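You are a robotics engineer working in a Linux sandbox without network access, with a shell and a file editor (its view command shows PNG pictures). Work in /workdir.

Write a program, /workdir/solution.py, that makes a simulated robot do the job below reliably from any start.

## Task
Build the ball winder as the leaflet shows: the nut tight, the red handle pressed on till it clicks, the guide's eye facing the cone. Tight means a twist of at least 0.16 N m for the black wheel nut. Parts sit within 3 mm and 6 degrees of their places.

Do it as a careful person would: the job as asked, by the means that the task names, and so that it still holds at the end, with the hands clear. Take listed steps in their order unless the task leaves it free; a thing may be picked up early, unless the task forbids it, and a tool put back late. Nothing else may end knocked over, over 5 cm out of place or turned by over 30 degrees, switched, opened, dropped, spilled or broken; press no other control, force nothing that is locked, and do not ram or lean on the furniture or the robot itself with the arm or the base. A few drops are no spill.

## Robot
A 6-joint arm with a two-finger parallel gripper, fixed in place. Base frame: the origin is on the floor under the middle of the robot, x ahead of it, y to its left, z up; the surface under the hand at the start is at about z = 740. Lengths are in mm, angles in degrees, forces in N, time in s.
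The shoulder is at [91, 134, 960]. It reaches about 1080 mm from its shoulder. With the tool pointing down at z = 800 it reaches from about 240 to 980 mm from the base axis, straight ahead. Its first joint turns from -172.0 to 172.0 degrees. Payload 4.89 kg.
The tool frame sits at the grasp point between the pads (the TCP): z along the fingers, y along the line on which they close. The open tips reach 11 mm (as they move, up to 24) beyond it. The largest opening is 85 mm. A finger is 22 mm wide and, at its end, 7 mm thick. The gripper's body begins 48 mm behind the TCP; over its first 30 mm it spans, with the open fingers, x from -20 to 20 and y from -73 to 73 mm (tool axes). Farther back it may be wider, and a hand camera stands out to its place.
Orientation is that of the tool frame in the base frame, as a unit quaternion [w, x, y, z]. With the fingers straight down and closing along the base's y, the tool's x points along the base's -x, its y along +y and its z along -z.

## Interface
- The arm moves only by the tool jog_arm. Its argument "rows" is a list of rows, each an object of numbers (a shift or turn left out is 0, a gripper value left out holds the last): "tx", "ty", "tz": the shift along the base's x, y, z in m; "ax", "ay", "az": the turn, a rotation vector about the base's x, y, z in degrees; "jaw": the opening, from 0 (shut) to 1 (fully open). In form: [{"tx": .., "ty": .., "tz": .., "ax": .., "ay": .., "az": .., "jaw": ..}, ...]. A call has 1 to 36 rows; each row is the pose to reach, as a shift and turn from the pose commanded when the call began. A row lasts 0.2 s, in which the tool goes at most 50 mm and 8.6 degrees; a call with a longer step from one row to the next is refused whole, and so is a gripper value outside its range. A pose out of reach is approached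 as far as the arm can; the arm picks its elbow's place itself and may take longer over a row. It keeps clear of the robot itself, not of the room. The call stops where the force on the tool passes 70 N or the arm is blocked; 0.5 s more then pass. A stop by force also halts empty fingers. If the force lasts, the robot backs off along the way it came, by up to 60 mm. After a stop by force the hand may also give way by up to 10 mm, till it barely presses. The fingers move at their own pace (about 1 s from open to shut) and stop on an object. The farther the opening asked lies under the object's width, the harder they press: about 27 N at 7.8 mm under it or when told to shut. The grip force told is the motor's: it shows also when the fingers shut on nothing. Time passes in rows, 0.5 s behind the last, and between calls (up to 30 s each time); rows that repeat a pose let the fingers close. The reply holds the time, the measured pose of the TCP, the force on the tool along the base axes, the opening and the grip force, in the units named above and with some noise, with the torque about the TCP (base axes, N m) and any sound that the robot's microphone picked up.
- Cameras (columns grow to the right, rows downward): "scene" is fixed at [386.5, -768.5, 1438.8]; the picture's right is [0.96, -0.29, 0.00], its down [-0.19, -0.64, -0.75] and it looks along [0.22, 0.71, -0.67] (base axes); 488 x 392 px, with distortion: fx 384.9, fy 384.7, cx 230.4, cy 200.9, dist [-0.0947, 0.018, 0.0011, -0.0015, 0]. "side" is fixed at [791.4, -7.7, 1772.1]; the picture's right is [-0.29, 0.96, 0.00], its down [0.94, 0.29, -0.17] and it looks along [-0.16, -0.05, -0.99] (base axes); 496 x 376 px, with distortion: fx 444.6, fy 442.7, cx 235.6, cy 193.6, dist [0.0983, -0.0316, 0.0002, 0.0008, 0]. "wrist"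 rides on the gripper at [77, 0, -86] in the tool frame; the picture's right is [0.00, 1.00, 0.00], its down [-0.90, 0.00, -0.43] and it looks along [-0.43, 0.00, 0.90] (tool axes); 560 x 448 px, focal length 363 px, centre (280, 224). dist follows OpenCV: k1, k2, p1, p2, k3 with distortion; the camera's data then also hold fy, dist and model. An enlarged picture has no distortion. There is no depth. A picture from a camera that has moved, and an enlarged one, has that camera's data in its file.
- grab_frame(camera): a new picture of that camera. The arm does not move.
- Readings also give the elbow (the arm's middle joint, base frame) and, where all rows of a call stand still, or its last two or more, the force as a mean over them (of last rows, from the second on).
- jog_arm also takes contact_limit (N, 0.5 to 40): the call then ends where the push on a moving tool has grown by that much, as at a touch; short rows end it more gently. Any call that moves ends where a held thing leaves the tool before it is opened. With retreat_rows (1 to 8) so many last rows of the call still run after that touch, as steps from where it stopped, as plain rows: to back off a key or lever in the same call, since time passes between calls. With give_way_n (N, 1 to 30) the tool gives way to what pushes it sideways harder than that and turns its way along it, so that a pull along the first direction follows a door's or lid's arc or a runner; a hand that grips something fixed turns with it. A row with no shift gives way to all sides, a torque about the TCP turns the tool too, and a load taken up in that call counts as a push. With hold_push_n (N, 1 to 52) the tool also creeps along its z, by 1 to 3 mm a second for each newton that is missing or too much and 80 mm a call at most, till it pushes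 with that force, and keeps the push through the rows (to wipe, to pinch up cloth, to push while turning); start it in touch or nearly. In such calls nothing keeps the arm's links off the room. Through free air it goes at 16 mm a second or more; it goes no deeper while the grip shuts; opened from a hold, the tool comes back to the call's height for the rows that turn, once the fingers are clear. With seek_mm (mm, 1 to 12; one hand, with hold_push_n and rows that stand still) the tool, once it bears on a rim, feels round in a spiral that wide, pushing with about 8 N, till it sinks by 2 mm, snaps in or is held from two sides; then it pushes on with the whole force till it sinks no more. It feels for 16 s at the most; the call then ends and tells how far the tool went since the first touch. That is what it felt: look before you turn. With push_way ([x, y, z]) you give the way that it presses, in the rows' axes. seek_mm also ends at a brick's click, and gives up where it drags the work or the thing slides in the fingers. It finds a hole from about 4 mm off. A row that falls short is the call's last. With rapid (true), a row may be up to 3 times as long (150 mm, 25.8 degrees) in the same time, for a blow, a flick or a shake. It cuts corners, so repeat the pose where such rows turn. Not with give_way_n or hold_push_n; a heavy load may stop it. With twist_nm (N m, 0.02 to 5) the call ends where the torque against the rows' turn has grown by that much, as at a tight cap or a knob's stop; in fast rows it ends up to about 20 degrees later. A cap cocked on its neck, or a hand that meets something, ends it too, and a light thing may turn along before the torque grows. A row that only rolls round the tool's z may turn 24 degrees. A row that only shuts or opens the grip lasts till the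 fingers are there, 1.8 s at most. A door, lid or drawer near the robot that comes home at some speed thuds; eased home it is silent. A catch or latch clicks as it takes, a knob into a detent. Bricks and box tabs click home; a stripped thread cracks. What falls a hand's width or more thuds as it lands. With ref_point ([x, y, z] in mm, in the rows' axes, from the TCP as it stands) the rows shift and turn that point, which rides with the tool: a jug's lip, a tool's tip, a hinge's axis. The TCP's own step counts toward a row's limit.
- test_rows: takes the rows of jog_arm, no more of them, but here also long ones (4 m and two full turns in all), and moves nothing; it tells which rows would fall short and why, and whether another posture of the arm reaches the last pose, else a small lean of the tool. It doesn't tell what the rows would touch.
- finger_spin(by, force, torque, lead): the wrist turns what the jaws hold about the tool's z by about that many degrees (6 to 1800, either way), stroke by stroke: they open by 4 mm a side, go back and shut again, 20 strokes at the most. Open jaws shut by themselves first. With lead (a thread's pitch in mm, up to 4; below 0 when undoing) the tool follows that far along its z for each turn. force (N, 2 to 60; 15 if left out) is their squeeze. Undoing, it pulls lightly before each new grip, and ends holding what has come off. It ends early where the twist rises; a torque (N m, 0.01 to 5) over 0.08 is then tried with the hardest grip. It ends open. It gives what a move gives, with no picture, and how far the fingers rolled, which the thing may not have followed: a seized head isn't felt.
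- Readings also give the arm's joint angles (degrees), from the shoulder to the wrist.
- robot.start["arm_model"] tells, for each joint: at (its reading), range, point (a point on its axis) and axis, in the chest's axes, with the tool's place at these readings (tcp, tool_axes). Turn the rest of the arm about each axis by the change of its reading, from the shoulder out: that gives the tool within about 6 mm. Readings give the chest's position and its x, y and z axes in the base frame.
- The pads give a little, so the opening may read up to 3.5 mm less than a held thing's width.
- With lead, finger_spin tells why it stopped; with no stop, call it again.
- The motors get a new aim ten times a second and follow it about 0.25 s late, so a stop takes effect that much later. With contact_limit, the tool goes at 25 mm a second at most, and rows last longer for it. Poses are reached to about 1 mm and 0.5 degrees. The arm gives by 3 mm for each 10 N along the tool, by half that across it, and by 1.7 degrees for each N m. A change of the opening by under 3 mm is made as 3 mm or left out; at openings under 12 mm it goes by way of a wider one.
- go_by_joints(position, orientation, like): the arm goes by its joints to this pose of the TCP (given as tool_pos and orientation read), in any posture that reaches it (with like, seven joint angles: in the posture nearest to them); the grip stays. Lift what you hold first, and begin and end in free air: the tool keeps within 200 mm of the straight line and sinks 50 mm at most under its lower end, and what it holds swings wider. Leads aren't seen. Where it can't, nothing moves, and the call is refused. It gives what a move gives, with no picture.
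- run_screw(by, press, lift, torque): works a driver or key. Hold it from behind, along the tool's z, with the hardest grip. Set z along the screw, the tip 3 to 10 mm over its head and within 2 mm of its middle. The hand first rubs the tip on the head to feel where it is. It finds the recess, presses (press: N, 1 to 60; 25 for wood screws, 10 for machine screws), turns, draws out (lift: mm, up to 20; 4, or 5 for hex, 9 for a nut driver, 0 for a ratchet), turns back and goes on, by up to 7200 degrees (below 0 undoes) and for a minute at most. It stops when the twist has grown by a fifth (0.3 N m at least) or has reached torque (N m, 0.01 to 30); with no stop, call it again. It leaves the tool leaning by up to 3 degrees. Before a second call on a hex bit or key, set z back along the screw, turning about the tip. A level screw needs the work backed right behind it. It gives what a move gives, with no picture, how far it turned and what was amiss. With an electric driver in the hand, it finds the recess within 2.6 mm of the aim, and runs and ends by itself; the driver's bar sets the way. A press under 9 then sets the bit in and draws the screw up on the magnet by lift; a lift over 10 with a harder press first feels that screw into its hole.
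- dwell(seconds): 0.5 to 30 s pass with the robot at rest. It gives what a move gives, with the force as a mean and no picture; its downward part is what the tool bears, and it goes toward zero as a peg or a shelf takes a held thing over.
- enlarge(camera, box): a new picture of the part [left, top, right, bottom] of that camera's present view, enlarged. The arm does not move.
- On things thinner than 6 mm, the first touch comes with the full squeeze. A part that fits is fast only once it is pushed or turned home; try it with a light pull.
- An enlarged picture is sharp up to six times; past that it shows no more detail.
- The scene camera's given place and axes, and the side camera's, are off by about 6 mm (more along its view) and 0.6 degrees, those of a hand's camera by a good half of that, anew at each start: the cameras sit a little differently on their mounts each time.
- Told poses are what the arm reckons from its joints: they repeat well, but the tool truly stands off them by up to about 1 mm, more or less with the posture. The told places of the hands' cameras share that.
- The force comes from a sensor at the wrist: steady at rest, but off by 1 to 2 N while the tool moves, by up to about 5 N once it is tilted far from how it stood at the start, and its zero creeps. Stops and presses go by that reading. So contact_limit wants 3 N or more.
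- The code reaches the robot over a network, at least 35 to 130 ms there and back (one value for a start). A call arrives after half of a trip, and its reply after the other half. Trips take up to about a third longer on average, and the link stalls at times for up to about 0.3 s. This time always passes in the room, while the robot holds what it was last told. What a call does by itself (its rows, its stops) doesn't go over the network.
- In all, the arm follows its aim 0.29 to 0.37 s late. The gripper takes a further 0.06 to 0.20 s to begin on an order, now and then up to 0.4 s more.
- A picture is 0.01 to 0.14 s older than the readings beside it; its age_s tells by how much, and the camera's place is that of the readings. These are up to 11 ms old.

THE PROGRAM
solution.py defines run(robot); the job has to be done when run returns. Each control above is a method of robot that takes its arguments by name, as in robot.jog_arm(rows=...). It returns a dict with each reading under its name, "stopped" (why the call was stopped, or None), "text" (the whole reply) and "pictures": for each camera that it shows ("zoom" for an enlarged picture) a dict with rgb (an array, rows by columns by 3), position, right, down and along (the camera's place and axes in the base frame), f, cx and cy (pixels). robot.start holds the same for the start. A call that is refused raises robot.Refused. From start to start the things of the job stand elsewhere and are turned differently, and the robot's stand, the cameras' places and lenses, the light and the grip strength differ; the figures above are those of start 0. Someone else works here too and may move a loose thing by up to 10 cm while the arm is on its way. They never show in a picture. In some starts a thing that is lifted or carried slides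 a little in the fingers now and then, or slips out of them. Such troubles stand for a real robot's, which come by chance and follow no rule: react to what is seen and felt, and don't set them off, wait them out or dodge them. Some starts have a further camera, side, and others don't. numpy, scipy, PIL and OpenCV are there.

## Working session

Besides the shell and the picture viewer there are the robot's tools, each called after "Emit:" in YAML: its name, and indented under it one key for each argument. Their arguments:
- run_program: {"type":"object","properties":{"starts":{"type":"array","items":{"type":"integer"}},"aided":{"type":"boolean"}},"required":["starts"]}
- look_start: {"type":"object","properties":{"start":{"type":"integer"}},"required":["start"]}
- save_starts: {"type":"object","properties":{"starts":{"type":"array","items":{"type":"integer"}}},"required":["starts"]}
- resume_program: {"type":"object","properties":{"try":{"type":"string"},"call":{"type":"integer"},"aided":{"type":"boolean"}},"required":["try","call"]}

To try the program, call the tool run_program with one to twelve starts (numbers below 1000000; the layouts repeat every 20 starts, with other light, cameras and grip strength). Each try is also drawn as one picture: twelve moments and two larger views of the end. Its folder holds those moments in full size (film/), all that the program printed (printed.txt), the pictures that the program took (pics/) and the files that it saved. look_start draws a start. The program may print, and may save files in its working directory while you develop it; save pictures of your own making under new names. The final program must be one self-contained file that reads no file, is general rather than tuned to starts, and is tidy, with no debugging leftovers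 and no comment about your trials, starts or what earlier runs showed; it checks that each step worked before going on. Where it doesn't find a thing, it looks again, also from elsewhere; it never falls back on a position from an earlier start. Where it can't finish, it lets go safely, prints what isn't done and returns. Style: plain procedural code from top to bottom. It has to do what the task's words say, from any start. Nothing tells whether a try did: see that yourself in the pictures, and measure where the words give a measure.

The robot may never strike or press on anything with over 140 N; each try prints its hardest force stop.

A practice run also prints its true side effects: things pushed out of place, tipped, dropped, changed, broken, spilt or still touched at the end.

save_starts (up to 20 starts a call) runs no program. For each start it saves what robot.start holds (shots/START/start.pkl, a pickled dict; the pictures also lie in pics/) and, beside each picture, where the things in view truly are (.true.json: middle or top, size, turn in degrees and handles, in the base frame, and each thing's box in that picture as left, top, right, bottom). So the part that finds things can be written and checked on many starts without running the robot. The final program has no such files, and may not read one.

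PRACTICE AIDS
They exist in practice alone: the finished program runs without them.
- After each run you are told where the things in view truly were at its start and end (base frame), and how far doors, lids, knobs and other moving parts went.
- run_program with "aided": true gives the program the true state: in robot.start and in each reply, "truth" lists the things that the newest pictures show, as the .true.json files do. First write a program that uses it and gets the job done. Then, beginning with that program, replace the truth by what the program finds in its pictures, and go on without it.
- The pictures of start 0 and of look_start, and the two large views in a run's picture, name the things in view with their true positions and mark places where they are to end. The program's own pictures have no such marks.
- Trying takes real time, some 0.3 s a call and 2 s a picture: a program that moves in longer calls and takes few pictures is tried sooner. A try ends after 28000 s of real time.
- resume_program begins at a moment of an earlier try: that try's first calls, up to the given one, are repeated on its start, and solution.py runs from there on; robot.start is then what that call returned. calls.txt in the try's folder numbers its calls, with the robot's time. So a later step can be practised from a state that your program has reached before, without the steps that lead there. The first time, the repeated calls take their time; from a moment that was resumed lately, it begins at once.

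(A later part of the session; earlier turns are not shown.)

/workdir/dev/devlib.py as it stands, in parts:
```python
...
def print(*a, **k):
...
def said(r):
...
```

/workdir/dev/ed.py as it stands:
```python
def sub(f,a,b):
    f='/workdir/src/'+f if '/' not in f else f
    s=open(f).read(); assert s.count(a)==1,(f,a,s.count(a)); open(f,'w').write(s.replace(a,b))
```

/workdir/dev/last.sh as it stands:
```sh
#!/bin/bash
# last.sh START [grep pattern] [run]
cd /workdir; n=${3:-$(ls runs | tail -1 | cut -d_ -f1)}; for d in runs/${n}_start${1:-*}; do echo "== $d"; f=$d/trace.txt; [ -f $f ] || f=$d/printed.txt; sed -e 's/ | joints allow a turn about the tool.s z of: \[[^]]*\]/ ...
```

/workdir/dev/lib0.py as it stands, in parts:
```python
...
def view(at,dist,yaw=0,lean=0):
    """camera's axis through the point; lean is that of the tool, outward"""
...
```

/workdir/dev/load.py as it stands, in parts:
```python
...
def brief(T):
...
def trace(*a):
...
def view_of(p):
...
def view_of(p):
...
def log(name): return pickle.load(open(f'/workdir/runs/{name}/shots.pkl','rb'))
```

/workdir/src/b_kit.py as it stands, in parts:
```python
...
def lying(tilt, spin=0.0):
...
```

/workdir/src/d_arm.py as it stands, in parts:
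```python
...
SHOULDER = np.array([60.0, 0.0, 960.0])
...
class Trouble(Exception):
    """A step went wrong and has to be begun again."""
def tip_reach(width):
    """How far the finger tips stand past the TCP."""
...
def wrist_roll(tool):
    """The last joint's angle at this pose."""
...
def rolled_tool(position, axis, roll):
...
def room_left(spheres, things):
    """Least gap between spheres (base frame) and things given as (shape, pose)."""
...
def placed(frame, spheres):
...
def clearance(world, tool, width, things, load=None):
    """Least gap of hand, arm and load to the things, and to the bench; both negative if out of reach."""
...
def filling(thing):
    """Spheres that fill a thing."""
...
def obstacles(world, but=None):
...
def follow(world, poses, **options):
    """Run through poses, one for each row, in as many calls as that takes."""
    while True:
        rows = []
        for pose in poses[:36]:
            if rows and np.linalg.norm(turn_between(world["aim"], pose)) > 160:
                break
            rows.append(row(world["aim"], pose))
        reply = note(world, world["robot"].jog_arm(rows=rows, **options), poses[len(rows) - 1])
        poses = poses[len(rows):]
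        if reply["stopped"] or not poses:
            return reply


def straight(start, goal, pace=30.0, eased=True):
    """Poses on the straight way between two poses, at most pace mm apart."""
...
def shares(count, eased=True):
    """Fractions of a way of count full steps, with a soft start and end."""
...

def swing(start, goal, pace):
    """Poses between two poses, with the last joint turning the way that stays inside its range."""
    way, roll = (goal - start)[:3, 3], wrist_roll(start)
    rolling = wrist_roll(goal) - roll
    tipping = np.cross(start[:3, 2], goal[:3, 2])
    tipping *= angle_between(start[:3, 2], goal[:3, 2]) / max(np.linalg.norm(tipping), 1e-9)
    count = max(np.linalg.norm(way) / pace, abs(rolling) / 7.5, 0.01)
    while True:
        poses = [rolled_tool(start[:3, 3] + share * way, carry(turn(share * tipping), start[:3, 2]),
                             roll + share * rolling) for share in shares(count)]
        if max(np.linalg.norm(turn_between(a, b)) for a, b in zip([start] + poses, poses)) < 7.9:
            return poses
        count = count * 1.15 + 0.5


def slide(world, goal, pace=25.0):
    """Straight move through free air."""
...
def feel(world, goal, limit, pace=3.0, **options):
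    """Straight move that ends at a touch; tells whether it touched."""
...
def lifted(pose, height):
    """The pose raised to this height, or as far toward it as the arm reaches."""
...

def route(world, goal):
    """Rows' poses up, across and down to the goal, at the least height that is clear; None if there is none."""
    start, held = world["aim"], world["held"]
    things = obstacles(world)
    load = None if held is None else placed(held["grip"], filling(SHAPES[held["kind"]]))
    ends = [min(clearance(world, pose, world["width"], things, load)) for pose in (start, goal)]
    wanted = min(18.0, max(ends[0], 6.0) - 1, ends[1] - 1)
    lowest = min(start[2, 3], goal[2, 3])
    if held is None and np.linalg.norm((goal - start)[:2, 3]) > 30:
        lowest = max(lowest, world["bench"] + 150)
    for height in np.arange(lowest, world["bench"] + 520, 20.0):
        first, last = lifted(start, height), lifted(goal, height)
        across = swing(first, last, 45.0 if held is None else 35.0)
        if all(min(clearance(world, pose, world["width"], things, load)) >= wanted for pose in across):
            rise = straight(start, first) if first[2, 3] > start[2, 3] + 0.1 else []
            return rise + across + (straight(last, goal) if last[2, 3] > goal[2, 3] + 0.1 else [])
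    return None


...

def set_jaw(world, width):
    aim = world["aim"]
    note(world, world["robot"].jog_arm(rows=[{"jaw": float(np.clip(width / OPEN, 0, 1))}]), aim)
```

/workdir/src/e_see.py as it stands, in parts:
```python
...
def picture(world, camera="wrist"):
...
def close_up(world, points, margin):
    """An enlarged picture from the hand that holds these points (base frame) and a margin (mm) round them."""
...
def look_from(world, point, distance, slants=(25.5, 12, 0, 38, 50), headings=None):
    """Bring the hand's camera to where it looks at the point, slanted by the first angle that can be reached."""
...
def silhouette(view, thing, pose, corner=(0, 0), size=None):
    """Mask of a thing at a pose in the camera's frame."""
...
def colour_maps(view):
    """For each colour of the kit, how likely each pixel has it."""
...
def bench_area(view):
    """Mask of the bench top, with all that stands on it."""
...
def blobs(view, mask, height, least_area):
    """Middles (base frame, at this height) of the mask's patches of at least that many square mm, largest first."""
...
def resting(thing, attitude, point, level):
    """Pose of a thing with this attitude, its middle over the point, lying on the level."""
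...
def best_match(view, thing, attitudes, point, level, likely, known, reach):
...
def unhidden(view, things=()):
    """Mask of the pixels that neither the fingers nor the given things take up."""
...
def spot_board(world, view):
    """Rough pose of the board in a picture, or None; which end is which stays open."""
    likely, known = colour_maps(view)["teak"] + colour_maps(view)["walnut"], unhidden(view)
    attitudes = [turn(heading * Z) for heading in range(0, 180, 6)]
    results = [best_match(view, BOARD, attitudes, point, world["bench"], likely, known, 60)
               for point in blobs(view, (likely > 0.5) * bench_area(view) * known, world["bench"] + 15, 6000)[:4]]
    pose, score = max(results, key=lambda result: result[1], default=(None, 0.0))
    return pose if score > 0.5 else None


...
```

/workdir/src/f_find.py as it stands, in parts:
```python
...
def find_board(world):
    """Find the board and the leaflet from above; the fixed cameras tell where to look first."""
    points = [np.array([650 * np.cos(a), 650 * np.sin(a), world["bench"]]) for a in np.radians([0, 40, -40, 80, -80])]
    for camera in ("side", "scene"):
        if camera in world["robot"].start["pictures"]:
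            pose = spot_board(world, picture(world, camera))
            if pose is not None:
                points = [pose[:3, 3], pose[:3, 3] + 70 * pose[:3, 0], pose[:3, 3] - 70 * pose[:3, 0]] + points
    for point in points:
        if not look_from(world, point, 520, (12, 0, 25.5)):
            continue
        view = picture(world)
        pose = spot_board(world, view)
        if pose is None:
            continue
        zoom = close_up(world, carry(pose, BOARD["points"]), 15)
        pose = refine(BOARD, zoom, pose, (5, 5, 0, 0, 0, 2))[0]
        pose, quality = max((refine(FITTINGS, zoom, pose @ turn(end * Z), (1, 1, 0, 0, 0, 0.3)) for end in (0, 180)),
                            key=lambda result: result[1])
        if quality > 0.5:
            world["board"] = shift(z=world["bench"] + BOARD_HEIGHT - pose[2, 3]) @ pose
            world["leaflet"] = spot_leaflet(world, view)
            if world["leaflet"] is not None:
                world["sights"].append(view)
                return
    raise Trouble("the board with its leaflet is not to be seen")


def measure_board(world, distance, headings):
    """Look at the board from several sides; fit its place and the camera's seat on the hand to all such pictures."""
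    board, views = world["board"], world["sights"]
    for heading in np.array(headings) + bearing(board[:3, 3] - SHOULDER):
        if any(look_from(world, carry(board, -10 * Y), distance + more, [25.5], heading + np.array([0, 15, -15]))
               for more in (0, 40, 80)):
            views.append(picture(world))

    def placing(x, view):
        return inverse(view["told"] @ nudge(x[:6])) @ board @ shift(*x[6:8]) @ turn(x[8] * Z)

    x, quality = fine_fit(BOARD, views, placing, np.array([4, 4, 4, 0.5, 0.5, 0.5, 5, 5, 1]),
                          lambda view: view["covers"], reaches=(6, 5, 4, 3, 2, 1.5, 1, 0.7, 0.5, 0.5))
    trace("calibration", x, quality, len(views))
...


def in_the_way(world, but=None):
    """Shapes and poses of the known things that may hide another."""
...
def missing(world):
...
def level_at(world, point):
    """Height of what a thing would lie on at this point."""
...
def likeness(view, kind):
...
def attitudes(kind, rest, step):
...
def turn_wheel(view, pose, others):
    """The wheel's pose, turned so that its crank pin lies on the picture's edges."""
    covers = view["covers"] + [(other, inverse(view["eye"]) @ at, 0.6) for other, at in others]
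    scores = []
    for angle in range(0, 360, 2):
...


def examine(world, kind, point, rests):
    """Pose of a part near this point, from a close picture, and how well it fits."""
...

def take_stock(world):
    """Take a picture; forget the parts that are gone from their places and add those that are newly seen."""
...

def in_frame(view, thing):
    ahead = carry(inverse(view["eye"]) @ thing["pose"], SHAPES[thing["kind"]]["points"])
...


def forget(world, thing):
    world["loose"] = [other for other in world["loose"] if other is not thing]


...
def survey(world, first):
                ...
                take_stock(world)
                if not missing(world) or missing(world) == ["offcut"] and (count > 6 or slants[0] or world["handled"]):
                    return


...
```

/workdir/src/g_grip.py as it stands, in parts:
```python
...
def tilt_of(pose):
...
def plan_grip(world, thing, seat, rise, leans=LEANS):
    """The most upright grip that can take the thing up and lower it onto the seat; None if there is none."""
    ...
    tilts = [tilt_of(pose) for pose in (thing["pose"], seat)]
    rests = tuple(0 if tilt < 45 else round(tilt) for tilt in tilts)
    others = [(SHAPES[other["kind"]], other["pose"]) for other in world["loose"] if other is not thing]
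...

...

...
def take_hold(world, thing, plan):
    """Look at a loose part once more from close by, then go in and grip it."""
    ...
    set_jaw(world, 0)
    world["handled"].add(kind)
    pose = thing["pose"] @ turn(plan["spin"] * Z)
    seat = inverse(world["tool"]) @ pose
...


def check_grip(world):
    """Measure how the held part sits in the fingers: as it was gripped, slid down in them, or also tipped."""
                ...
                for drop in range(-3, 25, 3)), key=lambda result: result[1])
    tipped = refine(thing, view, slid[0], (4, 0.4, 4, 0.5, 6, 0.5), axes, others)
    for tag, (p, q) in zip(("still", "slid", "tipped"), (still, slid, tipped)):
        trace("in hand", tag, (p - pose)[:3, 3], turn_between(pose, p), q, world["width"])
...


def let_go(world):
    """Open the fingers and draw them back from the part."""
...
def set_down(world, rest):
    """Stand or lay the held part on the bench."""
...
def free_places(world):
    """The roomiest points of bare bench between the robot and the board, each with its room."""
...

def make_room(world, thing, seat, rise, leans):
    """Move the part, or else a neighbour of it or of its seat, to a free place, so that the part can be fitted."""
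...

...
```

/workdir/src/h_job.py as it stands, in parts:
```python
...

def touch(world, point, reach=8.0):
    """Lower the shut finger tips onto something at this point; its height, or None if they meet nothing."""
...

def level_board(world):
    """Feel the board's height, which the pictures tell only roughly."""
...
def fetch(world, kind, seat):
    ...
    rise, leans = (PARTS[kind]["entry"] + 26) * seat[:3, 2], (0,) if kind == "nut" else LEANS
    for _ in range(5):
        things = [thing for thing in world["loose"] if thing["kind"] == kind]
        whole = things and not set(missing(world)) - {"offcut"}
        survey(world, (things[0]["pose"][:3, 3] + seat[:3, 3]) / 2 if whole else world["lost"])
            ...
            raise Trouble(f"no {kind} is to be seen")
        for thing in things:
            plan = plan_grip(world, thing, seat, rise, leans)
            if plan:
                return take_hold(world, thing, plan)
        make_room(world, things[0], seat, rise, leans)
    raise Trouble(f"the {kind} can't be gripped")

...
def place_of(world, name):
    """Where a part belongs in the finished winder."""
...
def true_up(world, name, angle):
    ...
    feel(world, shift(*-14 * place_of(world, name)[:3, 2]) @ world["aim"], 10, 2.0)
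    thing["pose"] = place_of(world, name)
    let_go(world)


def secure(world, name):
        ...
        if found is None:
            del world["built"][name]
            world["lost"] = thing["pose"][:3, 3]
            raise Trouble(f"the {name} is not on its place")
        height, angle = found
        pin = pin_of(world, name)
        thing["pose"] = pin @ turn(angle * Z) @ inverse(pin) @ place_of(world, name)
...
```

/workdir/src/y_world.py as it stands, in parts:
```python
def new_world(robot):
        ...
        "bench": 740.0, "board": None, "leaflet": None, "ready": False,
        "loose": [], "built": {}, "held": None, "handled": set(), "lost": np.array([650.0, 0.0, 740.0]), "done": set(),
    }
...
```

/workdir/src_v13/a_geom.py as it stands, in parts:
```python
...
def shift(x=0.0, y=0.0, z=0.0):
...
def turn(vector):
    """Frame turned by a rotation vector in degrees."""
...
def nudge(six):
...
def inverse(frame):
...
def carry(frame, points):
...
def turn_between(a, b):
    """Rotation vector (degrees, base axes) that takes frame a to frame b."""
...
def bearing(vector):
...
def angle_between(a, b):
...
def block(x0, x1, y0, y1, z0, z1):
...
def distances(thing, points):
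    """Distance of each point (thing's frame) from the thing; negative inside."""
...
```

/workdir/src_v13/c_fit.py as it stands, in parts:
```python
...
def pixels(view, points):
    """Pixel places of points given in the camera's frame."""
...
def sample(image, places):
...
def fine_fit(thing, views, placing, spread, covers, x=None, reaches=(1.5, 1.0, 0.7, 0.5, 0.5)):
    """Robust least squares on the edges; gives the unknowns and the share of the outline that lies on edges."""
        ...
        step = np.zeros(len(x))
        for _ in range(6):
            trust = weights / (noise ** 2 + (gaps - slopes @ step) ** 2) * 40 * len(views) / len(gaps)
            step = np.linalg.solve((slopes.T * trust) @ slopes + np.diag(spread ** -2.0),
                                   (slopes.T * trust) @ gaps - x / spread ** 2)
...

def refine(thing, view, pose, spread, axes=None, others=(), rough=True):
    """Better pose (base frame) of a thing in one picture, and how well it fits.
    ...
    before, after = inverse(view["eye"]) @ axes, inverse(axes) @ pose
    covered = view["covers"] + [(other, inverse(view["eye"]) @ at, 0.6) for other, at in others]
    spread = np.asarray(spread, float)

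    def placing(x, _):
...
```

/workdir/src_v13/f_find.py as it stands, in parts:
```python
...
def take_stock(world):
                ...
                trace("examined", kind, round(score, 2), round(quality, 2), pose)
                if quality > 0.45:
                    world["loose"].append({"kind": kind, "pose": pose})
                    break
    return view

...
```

```bash
cd /workdir; cp -r src src_v16; python3 - <<'E'
exec(open('dev/ed.py').read())
# --- routes
sub('d_arm.py','''        poses = poses[len(rows):]
        if reply["stopped"] or not poses:''','''        poses = poses[len(rows):]
        if "out of reach" in reply["text"]:
            raise Trouble("a pose was out of the arm's reach")
        if reply["stopped"] or not poses:''')
sub('d_arm.py','''def swing(start, goal, pace):
    """Poses between two poses, with the last joint turning the way that stays inside its range."""
    way, roll = (goal - start)[:3, 3], wrist_roll(start)
    rolling = wrist_roll(goal) - roll
''','''def swing(start, goal, pace, bow=0.0):
    """Poses between two poses, on a way bowed toward the robot, with the last joint staying inside its range."""
    way, roll = (goal - start)[:3, 3], wrist_roll(start)
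    rolling = wrist_roll(goal) - roll
    aside = np.cross(Z, way) * 4 * bow * np.sign(np.cross(Z, way) @ (SHOULDER - start[:3, 3]))
''')
sub('d_arm.py','''    count = max(np.linalg.norm(way) / pace, abs(rolling) / 7.5, 0.01)
    while True:
        poses = [rolled_tool(start[:3, 3] + share * way, carry(turn(share * tipping), start[:3, 2]),
                             roll + share * rolling) for share in shares(count)]''','''    count = max(np.linalg.norm(way + aside) / pace, abs(rolling) / 7.5, 0.01)
    while True:
        poses = [rolled_tool(start[:3, 3] + share * (way + (1 - share) * aside),
                             carry(turn(share * tipping), start[:3, 2]), roll + share * rolling)
                 for share in shares(count)]''')
s=open('src/d_arm.py').read()
a=s.index('def route(world, goal):'); b=s.index('def set_jaw')
s=s[:a]+'''def from_shoulder(pose):
    return np.hypot(*(pose[:3, 3] - SHOULDER)[:2])


def travel(world, goal):
    """Go up, across and down to the goal, at the least height that is clear; a load goes round rather than over."""
    start, held = world["aim"], world["held"]
    things = obstacles(world)
    load = None if held is None else placed(held["grip"], filling(SHAPES[held["kind"]]))
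    ends = [min(clearance(world, pose, world["width"], things, load)) for pose in (start, goal)]
    wanted = min(18.0, max(ends[0], 6.0) - 1, ends[1] - 1)
    nearest = min(430.0, from_shoulder(start), from_shoulder(goal)) - 15
    lowest = min(start[2, 3], goal[2, 3])
    if held is None and np.linalg.norm((goal - start)[:2, 3]) > 30:
        lowest = max(lowest, world["bench"] + 150)
    for height in np.arange(lowest, world["bench"] + 520, 20.0):
        first, last = lifted(start, height), lifted(goal, height)
        for bow in (0, -0.15, -0.3) if held is None else (0, 0.2, 0.4, -0.2):
            across = swing(first, last, 45.0 if held is None else 35.0, bow)
            if all(from_shoulder(pose) > nearest and min(clearance(world, pose, world["width"], things, load)) >= wanted
                   for pose in across):
                rise = straight(start, first) if first[2, 3] > start[2, 3] + 0.1 else []
                descent = straight(last, goal) if last[2, 3] > goal[2, 3] + 0.1 else []
                if follow(world, rise + across + descent)["stopped"]:
                    raise Trouble("the move was stopped: " + world["reply"]["stopped"])
                return
    raise Trouble("there is no clear way for the hand")


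'''+s[b:]
open('src/d_arm.py','w').write(s)
# --- board
sub('e_see.py','''    results = [best_match(view, BOARD, attitudes, point, world["bench"], likely, known, 60)
               for point in blobs(view, (likely > 0.5) * bench_area(view) * known, world["bench"] + 15, 6000)[:4]]
''','''    results = [best_match(view, BOARD, attitudes, point, world["bench"] + rise, likely, known, 60)
               for point in blobs(view, (likely > 0.5) * bench_area(view) * known, world["bench"] + 15, 6000)[:4]
               for rise in (-14, 0, 14)]
''')
sub('f_find.py','''for a in np.radians([0, 40, -40, 80, -80])]''','''for a in np.radians([0, 40, 80, -40, -80])]''')
sub('f_find.py','''        pose = refine(BOARD, zoom, pose, (5, 5, 0, 0, 0, 2))[0]
''','''        pose = refine(BOARD, zoom, pose, (4, 4, 6, 0, 0, 1.5))[0]
''')
sub('f_find.py','''        if quality > 0.5:
            world["board"] = shift(z=world["bench"] + BOARD_HEIGHT - pose[2, 3]) @ pose
            world["leaflet"]''','''        if quality > 0.45:
            error = pose[2, 3] - world["bench"] - BOARD_HEIGHT
            world.update(board=shift(z=-error) @ pose, mount=world["mount"] @ shift(z=error))
            world["leaflet"]''')
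sub('f_find.py','''    x, quality = fine_fit(BOARD, views, placing, np.array([4, 4, 4, 0.5, 0.5, 0.5, 5, 5, 1]),
                          lambda view: view["covers"], reaches=(6, 5, 4, 3, 2, 1.5, 1, 0.7, 0.5, 0.5))''','''    x, quality = fine_fit(BOARD, views, placing, np.array([5, 5, 8, 0.5, 0.5, 0.5, 5, 5, 1]), lambda view: view["covers"],
                          np.append(world["mount"][:3, 3], np.zeros(6)), (8, 6, 5, 4, 3, 2, 1.5, 1, 0.7, 0.5, 0.5))''')
E
cat > dev/t_board.py <<'E'
exec(open('/workdir/dev/load.py').read())
import os
for r in sorted(os.listdir('/workdir/runs')):
    if not 14<=int(r[:3])<=16: continue
    L=log(r); last=L[-1]['world']
    ks=[i for i,p in enumerate(L) if p['on_hand'] and p['tag'].startswith('find_board') and p['f']<364 and L[i+1]['f']>364]
    for k in ks[:6]:
        v,w=view_of(L[k]); t=time.time()
        pose=spot_board(w,v)
        z,_=view_of(L[k+1])
        p0=pose
        pose,q = refine(BOARD, z, pose, (4, 4, 6, 0, 0, 1.5))
        rr=[refine(FITTINGS, z, pose @ turn(end * Z), (1, 1, 0, 0, 0, 0.3)) for end in (0, 180)]
        pose, quality = max(rr, key=lambda result: result[1])
        print(r,k,round(p0[2,3]-757.5),(pose-last['board'])[:3,3],round(turn_between(last['board'],pose)[2],1),last['mount'][:3,3],round(q,2),[round(x[1],2) for x in rr],round(time.time()-t,1))
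E
python3 dev/t_board.py
```

```text
014_start0 2 14 [ 2.78 -1.62  5.15] 0.1 [ 1.41 -2.87  4.99] 0.82 [0.78, 0.0] 1.0
014_start1 2 14 [0.06 3.18 7.5 ] -0.2 [-3.36  0.2   7.99] 0.84 [0.82, 0.08] 1.1
014_start1 4 14 [ 2.77 -0.6   7.3 ] -0.1 [-3.36  0.2   7.99] 0.98 [0.91, 0.0] 1.0
014_start2 2 0 [ 2.02  2.43 -2.54] 0.1 [-2.25  0.34 -2.15] 0.79 [0.84, 0.0] 1.0
015_start10 2 14 [0.11 1.62 1.07] -0.3 [-0.72 -0.4   0.55] 0.98 [0.74, 0.0] 0.9
015_start11 2 14 [-1.38  0.68  3.72] 0.2 [-0.33  0.88  4.  ] 0.97 [0.79, 0.01] 1.0
015_start3 2 14 [-0.25  3.34 -1.51] 0.0 [-1.95 -1.88 -1.88] 0.98 [0.91, 0.02] 1.0
015_start4 2 14 [-3.66 -5.    0.45] 0.3 [2.94 3.79 1.49] 0.98 [0.84, 0.14] 1.0
015_start5 2 14 [-0.98 -4.8   0.4 ] 0.1 [ 2.31 -0.93  0.7 ] 0.82 [0.83, 0.1] 1.0
015_start6 2 0 [ 1.68  3.12 -7.17] 0.1 [-0.17  0.78 -7.66] 0.86 [0.9, 0.03] 1.0
015_start7 2 0 [-0.09 -0.38 -0.31] 0.3 [ 0.54 -0.12  0.23] 0.78 [0.81, 0.0] 1.0
015_start8 2 14 [0.07 5.77 7.34] 0.1 [-4.47 -2.09  6.19] 0.98 [0.89, 0.0] 1.0
015_start9 2 14 [ 0.57 -7.58  8.73] 0.3 [ 4.38 -0.22  9.44] 0.71 [0.84, 0.0] 1.0
015_start9 4 14 [ 7.82 -2.01  8.64] 0.3 [ 4.38 -0.22  9.44] 0.99 [0.86, 0.04] 1.0
016_start12 2 0 [-0.31  2.9  -3.05] 0.3 [-0.92 -0.4  -2.3 ] 0.77 [0.83, 0.13] 1.0
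016_start13 2 0 [ 4.47  0.53 -1.99] -0.5 [ 0.02 -1.25 -2.56] 0.99 [0.82, 0.02] 1.0
016_start14 2 14 [ 0.44 -2.79  3.59] 0.1 [2.64 0.16 4.09] 0.84 [0.79, 0.0] 1.0
016_start15 2 14 [-0.84 -3.4   2.77] 0.4 [ 3.8  -0.15  3.3 ] 0.98 [0.84, 0.0] 1.0
016_start16 2 14 [ 2.33 -1.97 -0.04] 0.5 [ 4.78  1.78 -0.99] 0.98 [0.85, 0.15] 1.0
016_start17 2 0 [-2.   -2.17 -2.96] 0.2 [ 3.01  1.43 -1.74] 0.78 [0.85, 0.13] 1.0
016_start18 2 14 [-4.64 -0.73 -3.2 ] 0.5 [-0.11  0.01 -2.49] 0.84 [0.8, 0.15] 1.0
016_start19 2 14 [-5.97 -3.68 14.66] 0.0 [-0.34  1.86 15.69] 0.98 [0.79, 0.01] 1.1
016_start19 5 14 [ 0.32 -6.91 14.63] 0.0 [-0.34  1.86 15.69] 0.98 [0.82, 0.03] 1.0
016_start19 7 14 [ 0.16 -7.47 14.45] 0.1 [-0.34  1.86 15.69] 0.98 [0.77, 0.03] 1.0
016_start19 10 14 [ 0.34 -7.24 14.06] 0.1 [-0.34  1.86 15.69] 0.98 [0.8, 0.01] 1.0
016_start19 12 14 [ 0.44 -6.76 13.67] -0.1 [-0.34  1.86 15.69] 0.92 [0.71, 0.02] 1.1Traceback (most recent call last):
  File "/workdir/dev/t_board.py", line 12, in <module>
    pose,q = refine(BOARD, z, pose, (4, 4, 6, 0, 0, 1.5))
             ~~~~~~^^^^^^^^^^^^^^^^^^^^^^^^^^^^^^^^^^^^^^
  File "/workdir/src/c_fit.py", line 143, in refine
    axes = shift(*carry(pose, thing["middle"])) if axes is None else axes
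                  ~~~~~^^^^^^^^^^^^^^^^^^^^^^^
  File "/workdir/src/a_geom.py", line 38, in carry
    return np.asarray(points, float) @ frame[:3, :3].T + frame[:3, 3]
                                       ~~~~~^^^^^^^^
TypeError: 'NoneType' object is not subscriptable
```

```bash
cd /workdir; python3 - <<'E'
exec(open('dev/ed.py').read())
s=open('src/f_find.py').read()
a=s.index('def take_stock(world):'); b=s.index('def in_frame')
s=s[:a]+'''def climb(thing, views, maps, point):
    """Poses near the point that lay the thing's surface on the likely pixels of all views, the best first."""
    rng = np.random.default_rng(0)
    cloud = rng.uniform(thing["points"].min(0), thing["points"].max(0), (20000, 3))
    skin = cloud[np.abs(distances(thing, cloud) + 0.6) < 0.6][:100] - thing["middle"]

    def cover(points, blur):
        total = 0.0
        for view, likely in zip(views, maps):
            back = inverse(view["eye"])
            soft = cv2.GaussianBlur(likely, (0, 0), blur * view["f"] / carry(back, point)[2])
            total += sample(soft, pixels(view, carry(back, points))).mean(-1)
        return total

    middles = point + rng.uniform((-30, -30, -20), (30, 30, 70), (8000, 3))
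    middles = np.tile(middles[cover(middles[:, None], thing["radius"] / 4).argmax()], (160, 1))
    turns, climbers = Rotation.random(160, rng).as_matrix(), np.arange(160)
    for step in np.geomspace(thing["radius"] / 4, 0.4, 24):
        draws = rng.normal(0, step, (12, 160, 6))
        draws[0] = 0
        spins = Rotation.from_rotvec(draws[..., 3:].reshape(-1, 3) * 1.5 / thing["radius"]).as_matrix()
        turns, middles = spins.reshape(12, 160, 3, 3) @ turns, middles + 0.6 * draws[..., :3]
        scores = cover(skin @ turns.swapaxes(2, 3) + middles[..., None, :], 0.4 + step / 3)
        turns, middles = turns[scores.argmax(0), climbers], middles[scores.argmax(0), climbers]
    poses = np.tile(np.eye(4), (160, 1, 1))
    poses[:, :3, :3], poses[:, :3, 3] = turns, middles - turns @ thing["middle"]
    return poses[np.argsort(-scores.max(0))]


def fit_freely(world, kind, views, point):
    """Pose of a part that may lie any way near the point, from several views, and how well it fits."""
    thing, others = SHAPES[kind], in_the_way(world) + [(BOARD, world["board"])]
    starts = []
    for pose in climb(thing, views, [likeness(view, kind) * unhidden(view) for view in views], point):
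        axes = (2,) if PARTS[kind]["round"] or kind == "wheel" else (0, 2)
        if all(max(angle_between(pose[:3, k], other[:3, k]) for k in axes) > 12 for other in starts):
            starts.append(pose)
    best = (None, 0.0)
    for start in starts[:14]:
        def moved(x):
            return start @ shift(*thing["middle"]) @ nudge(x) @ shift(*-thing["middle"])

        x, quality = fine_fit(thing, views, lambda x, view: inverse(view["eye"]) @ moved(x), np.array([4, 4, 4, 10, 10, 10]),
                              lambda view: covers_in(view, others), reaches=(3, 2, 1.5, 1, 0.7, 0.5, 0.5))
        best = max(best, (moved(x), quality), key=lambda result: result[1])
    pose, quality = best
    if kind == "bush" and quality and pose[2, 2] < 0:
        pose = pose @ shift(z=2 * thing["middle"][2]) @ turn(180 * X)
    if kind == "wheel" and quality:
        pose = turn_wheel(views[-1], pose, others)[0]
    return pose, quality


def locate(world, kind, point):
    """Look at a part from several sides, and add it to the known things, however it lies."""
    reach, views = SHAPES[kind]["radius"] + 22, []
    for heading in bearing(point - SHOULDER) + np.array([-120, -40, 40, 120]):
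        if look_from(world, point, 190 + reach, (25.5, 38, 12), heading + np.array([0, 15, -15])):
            views.append(close_up(world, point + block(-reach, reach, -reach, reach, -10, 30), 0))
    pose, quality = fit_freely(world, kind, views, point) if len(views) > 1 else (None, 0.0)
    trace("located", kind, len(views), point, pose, quality)
    if quality > 0.55:
        world["loose"].append({"kind": kind, "pose": pose})


def take_stock(world):
    """Take a picture; forget the parts that are gone from their places and add those that are newly seen."""
    view, unclear = picture(world), []
    for thing in list(world["loose"]):
        known = unhidden(view, in_the_way(world, thing))
        inside = silhouette(view, SHAPES[thing["kind"]], inverse(view["eye"]) @ thing["pose"])
        if in_frame(view, thing) and (inside * known).sum() > 0.85 * inside.sum():
            core = cv2.erode(inside, np.ones((3, 3))) * known > 0
            if (colour_maps(view)["bench"][core] > 0.6).mean() > 0.3:
                forget(world, thing)
    for kind in sorted(missing(world), key=lambda kind: -SHAPES[kind]["radius"]):
        thing, likely = SHAPES[kind], likeness(view, kind)
        known = unhidden(view, in_the_way(world, None if kind == "guide" else world["built"].get("wheel")))
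        rests = PARTS[kind]["rests"][:None if world["ready"] else 1]
        found = []
        for point in blobs(view, (likely > 0.5) * known * bench_area(view), world["bench"] + thing["middle"][2], 100)[:8]:
            found.append(best_match(view, thing, [a for rest in rests for a in attitudes(kind, rest, 30)], point,
                                    level_at(world, point), likely, known, 0.6 * thing["radius"] + 8))
        for pose, score in sorted(found, key=lambda result: -result[1])[:3]:
            if score > 0.3 and in_frame(view, {"kind": kind, "pose": pose}):
                point = carry(pose, thing["middle"])
                pose, quality = examine(world, kind, point, rests)
                trace("examined", kind, round(score, 2), round(quality, 2), pose)
                if quality > (0.8 if world["ready"] else 0.55):
                    world["loose"].append({"kind": kind, "pose": pose})
                    break
                unclear.append((score, kind, point))
    for _, kind, point in sorted(unclear, key=lambda entry: -entry[0]):
        if world["ready"] and kind != "offcut" and kind in missing(world):
            locate(world, kind, point)
    return view


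'''+s[b:]
open('src/f_find.py','w').write(s)
sub('f_find.py','''    covers = view["covers"] + [(other, inverse(view["eye"]) @ at, 0.6) for other, at in others]
    scores = []''','''    covers, scores = covers_in(view, others), []''')
sub('f_find.py','''(count > 6 or slants[0] or world["handled"])''','''(count > 6 or slants[0] or world["ready"])''')
sub('c_fit.py','''def refine(thing''','''def covers_in(view, others):
    """All that may hide a thing: the fingers, and others given as (shape, pose in the base frame)."""
    return view["covers"] + [(other, inverse(view["eye"]) @ pose, 0.6) for other, pose in others]


def refine(thing''')
sub('c_fit.py','''    covered = view["covers"] + [(other, inverse(view["eye"]) @ at, 0.6) for other, at in others]
    spread = np.asarray(spread, float)
''','''    covered, spread = covers_in(view, others), np.asarray(spread, float)
''')
sub('g_grip.py','''    world["handled"].add(kind)
''','')
sub('y_world.py',''' "handled": set(),''','')
sub('g_grip.py','''0 if tilt < 45 else''','''0 if tilt < 25 else''')
# in-hand
sub('g_grip.py','''    tipped = refine(thing, view, slid[0], (4, 0.4, 4, 0.5, 6, 0.5), axes, others)
''','''    tipped = max((refine(thing, view, axes @ turn(angle * Y) @ inverse(axes) @ start, (4, 0.15, 4, 0.2, 5, 0.2), axes, others)
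                  for start in (pose, slid[0]) for angle in (0, -10, 10, -20, 20)[:1 if slid[1] > 0.88 else None]),
                 key=lambda result: result[1])
''')
s=open('src/g_grip.py').read()
a=s.index('def make_room(')
s=s[:a]+'''def put_aside(world, thing, places, suits=lambda moved: True):
    """Move a part to the first of the free places and headings that suits; tells whether there was a way."""
    kind = thing["kind"]
    rest = lying(90) if tilt_of(thing["pose"]) > 125 else PARTS[kind]["rests"][0]
    for point, room in places:
        for heading in bearing(point - SHOULDER) + np.array([180, 90, -90, 0]):
            moved = {"kind": kind, "pose": resting(SHAPES[kind], turn(heading * Z) @ rest, point, world["bench"])}
            plan = room > SHAPES[kind]["radius"] + 10 and plan_grip(world, thing, moved["pose"], 30 * Z)
            if plan and suits(moved):
                take_hold(world, thing, plan)
                set_down(world, moved["pose"])
                return True
    return False


def imagine(world, thing, pose):
    """The world as it would be with a loose thing at another pose, and that thing."""
    moved = dict(thing, pose=pose)
    return dict(world, loose=[moved if other is thing else other for other in world["loose"]]), moved


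def can_grip(world, thing):
    return plan_grip(world, thing, thing["pose"], 0 * Z) is not None


def neighbours(world, poses, reach):
    """The loose parts within reach of any of these poses, the nearest first."""
    gaps = [(min(np.linalg.norm((thing["pose"] - pose)[:2, 3]) for pose in poses), k) for k, thing in enumerate(world["loose"])]
    return [world["loose"][k] for gap, k in sorted(gaps) if gap < reach and world["loose"][k]["kind"] != "offcut"]


def clear_seat(world, thing, seat):
    """Put aside a part that could not be gripped any more once this one is fitted; tells whether one was moved."""
    after, _ = imagine(world, thing, seat)
    for other in neighbours(world, [seat], SHAPES[thing["kind"]]["radius"] + 90):
        if other is not thing and not can_grip(after, other) and can_grip(world, other):
            places = free_places(world)
            return not is_loose(world, other) or not is_loose(world, thing) or put_aside(world, other, places)
    return False


def tips_over(world, point, gap):
    """The roomiest pose that holds the shut finger tips so far over a point; None if there is no room."""
    things, choices = obstacles(world), []
    for axis in [-Z] + [carry(turn(heading * Z) @ turn(25 * Y), -Z) for heading in range(0, 360, 45)]:
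        for roll in range(-150, 151, 30):
            tool = rolled_tool(point + gap * Z - tip_reach(0) * axis, axis, roll)
            room = min(clearance(world, tool, 0, things)[0], 6)
            choices.append((room - 0.005 * abs(roll) - 25 * (1 + axis[2]) if room > 2 else -np.inf, tool))
    merit, tool = max(choices, key=lambda choice: choice[0])
    return tool if merit > -np.inf else None


def touch(world, point, reach=8.0):
    """Lower the shut finger tips onto something at this point; its height, or None if they meet nothing."""
    tool = tips_over(world, point, reach)
    if tool is None:
        return None
    set_jaw(world, 0)
    travel(world, tool)
    return world["tool"][2, 3] - tip_reach(0) if feel(world, shift(z=-2 * reach) @ tool, 4, 1.5) else None


def drag(world, thing):
    """Press the finger tips on a part that can't be gripped, and draw it to where it can; tells whether there was a way."""
    body, things = SHAPES[thing["kind"]], obstacles(world, thing)
    spheres = placed(thing["pose"], filling(body))
    column = carry(thing["pose"], body["middle"]) + np.outer(np.arange(0, 70, 0.5), Z)
    top = column[np.maximum(distances(body, carry(inverse(thing["pose"]), column)), 0)[::-1].argmin() * -1 - 1]
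    ways = [carry(turn(heading * Z), length * X) for length in (30, 55) for heading in range(0, 360, 30)]
    rooms = [[room_left(placed(shift(*share * way), spheres), things) for share in (0, 0.3, 0.6, 1)] for way in ways]
    for room, way in sorted(zip(rooms, ways), key=lambda pair: np.linalg.norm(pair[1]) - 2 * pair[0][-1])[:8]:
        after, moved = imagine(world, thing, shift(*way) @ thing["pose"])
        if min(room) > min(room[0], 0) - 1 and can_grip(after, moved) and touch(world, top, 12.0) is not None:
            forget(world, thing)
            world["lost"] = top
            follow(world, straight(world["aim"], shift(*way) @ world["aim"], 3), hold_push_n=6, push_way=[0, 0, -1])
            trace("dragged", way, said(world["reply"]))
            slide(world, shift(z=40) @ world["aim"], 8)
            return True
    return False


def make_room(world, thing, seat, rise, leans):
    """Move the part, or else a neighbour of it or of its seat, so that the part can be fitted."""
    places = free_places(world)

    def suits(moved):
        return tilt_of(thing["pose"]) > 125 or plan_grip(*imagine(world, thing, moved["pose"]), seat, rise, leans)

    if not is_loose(world, thing) or put_aside(world, thing, places, suits):
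        return
    others = [other for other in neighbours(world, [thing["pose"], seat], 200) if other is not thing]
    if not can_grip(dict(world, loose=[thing]), thing) and drag(world, thing):
        return
    if not any(put_aside(world, other, places) for other in others):
        if not any(not can_grip(world, other) and drag(world, other) for other in [thing] + others):
            raise Trouble(f"there is no way to grip the {thing['kind']}")


'''
open('src/g_grip.py','w').write(s)
sub('g_grip.py','''    top = column[np.maximum(distances(body, carry(inverse(thing["pose"]), column)), 0)[::-1].argmin() * -1 - 1]
''','''    top = column[np.maximum(distances(body, carry(inverse(thing["pose"]), column)), 0).argmin()]
''')
sub('g_grip.py','''np.outer(np.arange(0, 70, 0.5), Z)''','''np.outer(np.arange(70, 0, -0.5), Z)''')
sub('f_find.py','''def forget(world, thing):''','''def is_loose(world, thing):
    return any(other is thing for other in world["loose"])


def forget(world, thing):''')
s=open('src/h_job.py').read()
a=s.index('def touch('); b=s.index('def level_board')
open('src/h_job.py','w').write(s[:a]+s[b:])
sub('h_job.py','''    for _ in range(5):
        things = [thing for thing in world["loose"] if thing["kind"] == kind]
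        whole''','''    for _ in range(6):
        things = [thing for thing in world["loose"] if thing["kind"] == kind]
        whole''')
sub('h_job.py','''        for thing in things:
            plan = plan_grip(world, thing, seat, rise, leans)''','''        if clear_seat(world, things[0], seat):
            continue
        for thing in things:
            plan = plan_grip(world, thing, seat, rise, leans)''')
sub('h_job.py','''    take_hold(world, thing, plan)
    tool = world["aim"]
''','''    del world["built"][name]
    world["loose"].append(thing)
    take_hold(world, thing, plan)
    tool = world["aim"]
''')
sub('h_job.py','''    thing["pose"] = place_of(world, name)
    let_go(world)''','''    thing["pose"] = place_of(world, name)
    world["built"][name] = thing
    let_go(world)''')
E
cat > dev/t_hand.py <<'E'
exec(open('/workdir/dev/load.py').read())
for r,ks in (('015_start5',(56,57,64,66,67,75,77,82)),('016_start13',(38,56)),('016_start14',(47,55,59))):
    L=log(r)
    for k in ks:
        v,w=view_of(L[k]); close_up=lambda *a: v
        t=time.time(); g=w['held']['grip']; print(r,k,w['held']['kind'],brief(g)); check_grip(w); print('  ',brief(w['held']['grip']),round(time.time()-t,1))
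E
python3 dev/t_hand.py
```

```text
015_start5 56 cone [16.02 0.00 52.72 | yaw 89.8 tilt 164.9>180]
    in hand still [-0.51  0.05 -0.15] [ 0.12  0.11 -0.04] 0.19 35.2
    in hand slid [ 0.05 -0.33 -8.46] [-0.14 -0.03  0.01] 0.25 35.2
    in hand tipped [-8.72  0.17  2.  ] [-0.5  12.13 -4.31] 0.8 35.2
   [23.93 -0.53 48.56 | yaw 89.6 tilt 152.1>179] 1.1
015_start5 57 cone [16.02 0.00 52.72 | yaw 89.8 tilt 164.9>180]
    in hand still [-0.09  0.03  0.01] [ 0.    0.03 -0.  ] 0.09 34.8
    in hand slid [  0.12   0.1  -11.24] [ 0.04 -0.01 -0.  ] 0.23 34.8
    in hand tipped [-7.28  1.8  -1.33] [ 3.13 11.56 -0.  ] 0.83 34.8
   [23.61 -0.13 52.08 | yaw 89.8 tilt 153.0>-180] 1.1
015_start5 64 cone [15.99 0.00 52.75 | yaw 90.0 tilt 165.3>-179]
    in hand still [-0.56  0.14  0.27] [ 0.01  0.1  -0.04] 0.61 35.2
    in hand slid [-0.97  0.2   0.95] [ 0.04  0.25 -0.09] 0.74 35.2
    in hand tipped [-1.69  0.37  1.39] [-0.06  0.32 -0.11] 0.82 35.2
   [17.24 -0.12 50.93 | yaw 89.9 tilt 164.9>-180] 1.0
015_start5 66 cone [16.89 -0.10 51.27 | yaw 90.0 tilt 164.9>-179]
    in hand still [0.45 0.18 0.21] [ 0.02 -0.19  0.06] 0.74 35.2
    in hand slid [0.36 0.32 0.57] [ 0.07 -0.19  0.07] 0.78 35.2
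    in hand tipped [1.   0.19 0.19] [ 0.14 -2.54  0.98] 0.83 35.2
   [16.39 -0.01 51.14 | yaw 90.0 tilt 165.1>-179] 1.0
015_start5 67 cone [16.39 -0.01 51.14 | yaw 90.0 tilt 165.1>-179]
    in hand still [0.15 0.07 0.1 ] [ 0.03 -0.14  0.04] 0.78 35.2
    in hand slid [0.06 0.16 0.37] [ 0.06 -0.13  0.04] 0.78 35.2
    in hand tipped [ 0.88 -0.09 -0.33] [ 0.08 -3.63  1.34] 0.83 35.2
   [16.21 0.02 51.06 | yaw 90.0 tilt 165.3>-179] 1.0
015_start5 75 handle [-11.78 0.00 32.88 | yaw -141.0 tilt 135.1>-0]
    in hand still [ 0.52 -0.5  -0.04] [-0.23 -0.15 -0.01] 0.56 22.0
    in hand slid [ -0.23   0.16 -23.63] [0.23 0.2  0.  ] 0.59 22.0
    in hand tipped [ 0.53 -1.06  1.22] [-3.96 -2.34  0.  ] 1.0 22.0
   [-11.75 -0.08 31.18 | yaw -138.5 tilt 130.5>-0] 1.0
015_start5 77 handle [-11.16 -0.58 46.47 | yaw -143.2 tilt 140.3>0]
    in hand still [ 0.15 -0.06 -0.02] [ 0.    0.01 -0.01] 0.21 22.0
    in hand slid [ 0.15 -0.34 -9.58] [0.05 0.03 0.  ] 0.36 22.0
    in hand tipped [-1.47  3.08 11.86] [10.71  5.95 -0.03] 1.0 22.0
   [-0.99 -0.33 39.48 | yaw -147.0 tilt 152.6>0] 0.9
015_start5 82 guide [28.88 0.00 69.78 | yaw 0.1 tilt 150.2>180]
    in hand still [-0.04  0.26  0.01] [ 0.06  0.01 -0.01] 0.59 18.0
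    in hand slid [-0.08  0.24 -5.22] [0.06 0.03 0.01] 0.83 18.0
    in hand tipped [-0.12  3.71 -2.88] [2.28 0.01 0.02] 0.97 18.0
   [33.53 -0.08 70.44 | yaw 0.0 tilt 147.9>180] 0.9
016_start13 38 wheel [-0.13 0.00 38.75 | yaw -180.0 tilt 179.5>-78]
    in hand still [ 0.05 -0.25 -0.12] [-0.11 -0.01  0.05] 0.34 34.0
    in hand slid [-0.17  0.07 -3.87] [0.12 0.18 0.07] 0.87 34.0
    in hand tipped [-0.16  0.08 -3.83] [0.22 0.24 0.15] 0.88 34.0
   [-0.09 -0.14 42.62 | yaw 180.0 tilt 179.7>-95] 1.3
016_start13 56 handle [17.99 0.00 14.59 | yaw -11.2 tilt 89.9>-180]
    in hand still [ 0.01  0.08 -0.32] [-0.07 -0.02 -0.02] 0.66 21.7
    in hand slid [-0.05  0.29 -0.72] [ 0.05  0.02 -0.02] 0.72 21.7
    in hand tipped [-0.21  0.79 -1.75] [ 0.91  0.28 -0.03] 0.77 21.7
   [17.73 -0.03 15.32 | yaw -23.0 tilt 90.0>-180] 1.1
016_start14 47 spindle [0.16 0.00 37.62 | yaw 0.2 tilt 179.7>-49]
    in hand still [ 0.08 -0.05 -0.21] [-0.04 -0.    0.01] 0.78 36.0
    in hand slid [ 0.15 -0.12 -0.37] [-0.    0.03  0.01] 0.82 36.0
    in hand tipped [ 0.37 -0.39 -1.2 ] [0.77 0.78 0.01] 0.91 36.0
   [-0.37 -0.01 38.82 | yaw 0.2 tilt 179.0>-168] 1.2
016_start14 55 handle [16.93 0.00 28.85 | yaw -74.2 tilt 119.9>180]
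    in hand still [0.15 0.09 0.55] [-0.04  0.05 -0.  ] 0.79 22.1
    in hand slid [0.15 0.12 0.57] [-0.02  0.04  0.  ] 0.79 22.1
    in hand tipped [-0.46 -1.99  0.29] [-2.35  0.66 -0.01] 0.83 22.1
   [16.39 -0.12 28.68 | yaw -74.2 tilt 119.8>180] 0.9
016_start14 59 guide [55.00 0.00 45.15 | yaw 90.1 tilt 119.8>-180]
    in hand still [ 0.13 -0.13 -0.02] [-0.09 -0.09  0.  ] 0.74 17.9
    in hand slid [ 0.02 -0.24 -2.13] [-0.1  -0.09  0.01] 0.88 17.9
    in hand tipped [-0.   -0.25 -1.87] [ 0.94 -1.15  0.  ] 0.94 17.9
   [56.92 -0.19 46.07 | yaw 89.9 tilt 119.8>180] 1.1
```

```bash
cd /workdir; dev/last.sh 5 '' 015 | sed -n '/PLAN spindle/,/PLAN handle/p' | cut -c1-250
```

```text
 PLAN spindle 51 0 0 [670.76 129.91 777.21 | yaw 153.7 tilt 180.0>128] #50
 look again spindle [-0.26 0.33 -0. ] [670.50 130.24 739.41 | yaw -26.2 tilt 0.0>-77] 0.9 #51
 gripped spindle 36.0 35.1 [-0.04 0.56 38.04 | yaw -179.8 tilt 179.7>-103] #51
 in hand still [-0.03 -0.07 -0.23] [-0.25 0.04 -0.01] 0.92 36.0 #52
 in hand slid [-0.04 -0. -0.37] [-0.25 0.04 -0.01] 0.88 36.0 #52
 in hand tipped [-0.04 0.05 -0.79] [-0.87 0.06 -0.06] 0.93 36.0 #52
 down [0.15 -0.28 -0.48 | yaw 0.3 tilt 0.1>157] F: [1.3, -0.5, 1.9] | row 17: touch #52
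 misfit spindle -0.45 -0.07 [0.08 -0.21 -0.45 | yaw -0.1 tilt 0.0>-60] 0.87 #53
 PLAN cone 50 75 -15 [645.78 21.39 794.52 | yaw 165.0 tilt 165.0>-15] #54
 look again cone [1.42 0.28 0. ] [645.20 22.21 739.41 | yaw -0.0 tilt 0.0>-11] 0.97 #55
 gripped cone 35.6 34.4 [16.02 0.31 52.72 | yaw 89.8 tilt 164.9>180] #55
 in hand still [-0.51 0.05 -0.15] [ 0.12 0.11 -0.04] 0.19 35.2 #56
 in hand slid [ 0.05 -0.33 -8.46] [-0.14 -0.03 0.01] 0.25 35.2 #56
 in hand tipped [-5.51 -0.19 -2.33] [-1.48 6.34 -2.08] 0.37 35.2 #56
>> Trying again: the cone does not sit right in the fingers.
 F: [1.7, -1.0, 0.0] #56
 in hand still [-0.09 0.03 0.01] [ 0. 0.03 -0. ] 0.09 34.8 #57
 in hand slid [ 0.12 0.1 -11.24] [ 0.04 -0.01 -0. ] 0.23 34.8 #57
 in hand tipped [-7.23 1.78 -1.37] [ 3.27 11.37 -0.01] 0.83 34.8 #57
 set down [0.02 -0.36 0.96 | yaw 0.2 tilt 0.2>169] F: [1.2, -1.7, 1.3] | row 11: touch #57
 look again cone [ 1.54 -0.4 0. ] [646.74 21.81 739.41 | yaw 75.0 tilt 0.0>-4] 0.75 #58
 PLAN cone 50 0 -15 [648.75 21.27 794.52 | yaw 165.0 tilt 165.0>-15] #59
 look again cone [ 3.58 -0.38 0. ] [650.32 21.43 739.41 | yaw 75.0 tilt 0.0>-2] 0.09 #60
>> Trying again: the cone is not where it was.
 F: [1.3, -0.3, 0.7] #60
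 examined cone 0.76 1.0 [672.75 -41.63 739.41 | yaw -0.0 tilt 0.0>109] #62
 PLAN cone 50 75 -15 [674.76 -42.17 794.52 | yaw 165.0 tilt 165.0>-15] #62
 look again cone [ 1.37 -0.29 0. ] [674.12 -41.93 739.41 | yaw -0.0 tilt 0.0>99] 0.95 #63
 gripped cone 35.2 35.0 [15.99 -0.16 52.75 | yaw 90.0 tilt 165.3>-179] #63
 in hand still [-0.56 0.14 0.27] [ 0.01 0.1 -0.04] 0.61 35.2 #64
 in hand slid [-0.97 0.2 0.95] [ 0.04 0.25 -0.09] 0.74 35.2 #64
 in hand tipped [-1.6 0.32 1.29] [ 0.01 -0.13 -0.01] 0.8 35.2 #64
 down [-0.12 -0.05 30.68 | yaw 0.0 tilt 0.2>-25] F: [1.5, 0.8, 0.8] | row 10: touch #64
 in hand still [-0.29 0.11 0.2 ] [-0. 0.05 -0.03] 0.83 35.2 #65
 in hand slid [-0.35 0.13 0.25] [ 0.01 0.06 -0.03] 0.83 35.2 #65
 in hand tipped [-0.55 0.13 0.28] [ 0.01 -0.63 0.21] 0.8 35.2 #65
 seek [-1.43 -3.21 22.92 | yaw 0.1 tilt 0.9>-7] F: [1.2, 0.1, 2.8] | mean force: [1.75, 1.36, 7.14] | the tool went since the first touch: [2.9, -2.5, -7.0] | row 1: it sank and bears again, or is held from two sides #65
 in hand still [0.45 0.18 0.21] [ 0.02 -0.19 0.06] 0.74 35.2 #66
 in hand slid [0.36 0.32 0.57] [ 0.07 -0.19 0.07] 0.78 35.2 #66
 in hand tipped [ 1.24 0.08 -0.07] [ 0.18 -3.56 1.34] 0.81 35.2 #66
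 down [-0.06 -0.66 30.48 | yaw 0.0 tilt 0.4>124] F: [1.8, -0.5, 1.9] | row 7: touch #66
 in hand still [0.15 0.07 0.1 ] [ 0.03 -0.14 0.04] 0.78 35.2 #67
 in hand slid [0.06 0.16 0.37] [ 0.06 -0.13 0.04] 0.78 35.2 #67
 in hand tipped [ 0.83 -0.06 -0.26] [ 0.19 -3.44 1.25] 0.83 35.2 #67
 seek [-1.84 -1.60 21.23 | yaw -0.1 tilt 0.4>108] F: [1.1, 0.8, 2.0] | mean force: [1.65, 1.35, 6.57] | the tool went since the first touch: [0.8, -4.3, -7.9] | row 1: it sank and bears again, or is held from two sides #67
 in hand still [-0.25 -0.05 0.03] [-0.05 -0.04 0.01] 0.8 35.2 #68
 in hand slid [-0.28 -0.04 0.08] [-0.05 -0.03 -0. ] 0.8 35.2 #68
 in hand tipped [-0.07 -0.18 -0.25] [-0. -1.87 0.64] 0.81 35.2 #68
 down [0.17 -0.53 30.65 | yaw 0.0 tilt 0.2>41] F: [1.2, -0.6, 0.1] | row 7: touch #68
 in hand still [-0.05 0.02 0.04] [-0. -0.08 0.02] 0.82 35.2 #69
 in hand slid [-0.08 0.04 0.12] [ 0.01 -0.06 0.01] 0.83 35.2 #69
 in hand tipped [ 0.19 -0.12 -0.3 ] [ 0.08 -1.95 0.68] 0.82 35.2 #69
 seek [0.52 -2.20 1.54 | yaw 0.3 tilt 0.1>20] F: [-1.5, 1.7, 8.3] | mean force: [2.51, 1.12, 7.35] | the tool went since the first touch: [1.9, 0.3, -0.6] #69
 misfit cone 0.93 3.11 [0.06 -0.60 1.01 | yaw 2.9 tilt 1.1>91] 0.88 #70
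 PLAN cone 50 75 15 [783.01 84.35 862.81 | yaw -104.4 tilt 145.3>-94] #70
 look again cone [ 0.52 -0.1 -0. ] [785.02 67.35 810.34 | yaw 92.3 tilt 20.0>92] 1.0 #71
 gripped cone 35.2 34.4 [-16.02 -0.37 52.82 | yaw 89.9 tilt 165.2>-1] #71
 misfit cone 0.56 -0.38 [-0.19 -0.37 0.53 | yaw -0.4 tilt 0.1>-90] 1.0 #72
 PLAN handle 37 150 45 [606.62 -93.08 766.87 | yaw 148.5 tilt 137.0>-31] #73
```

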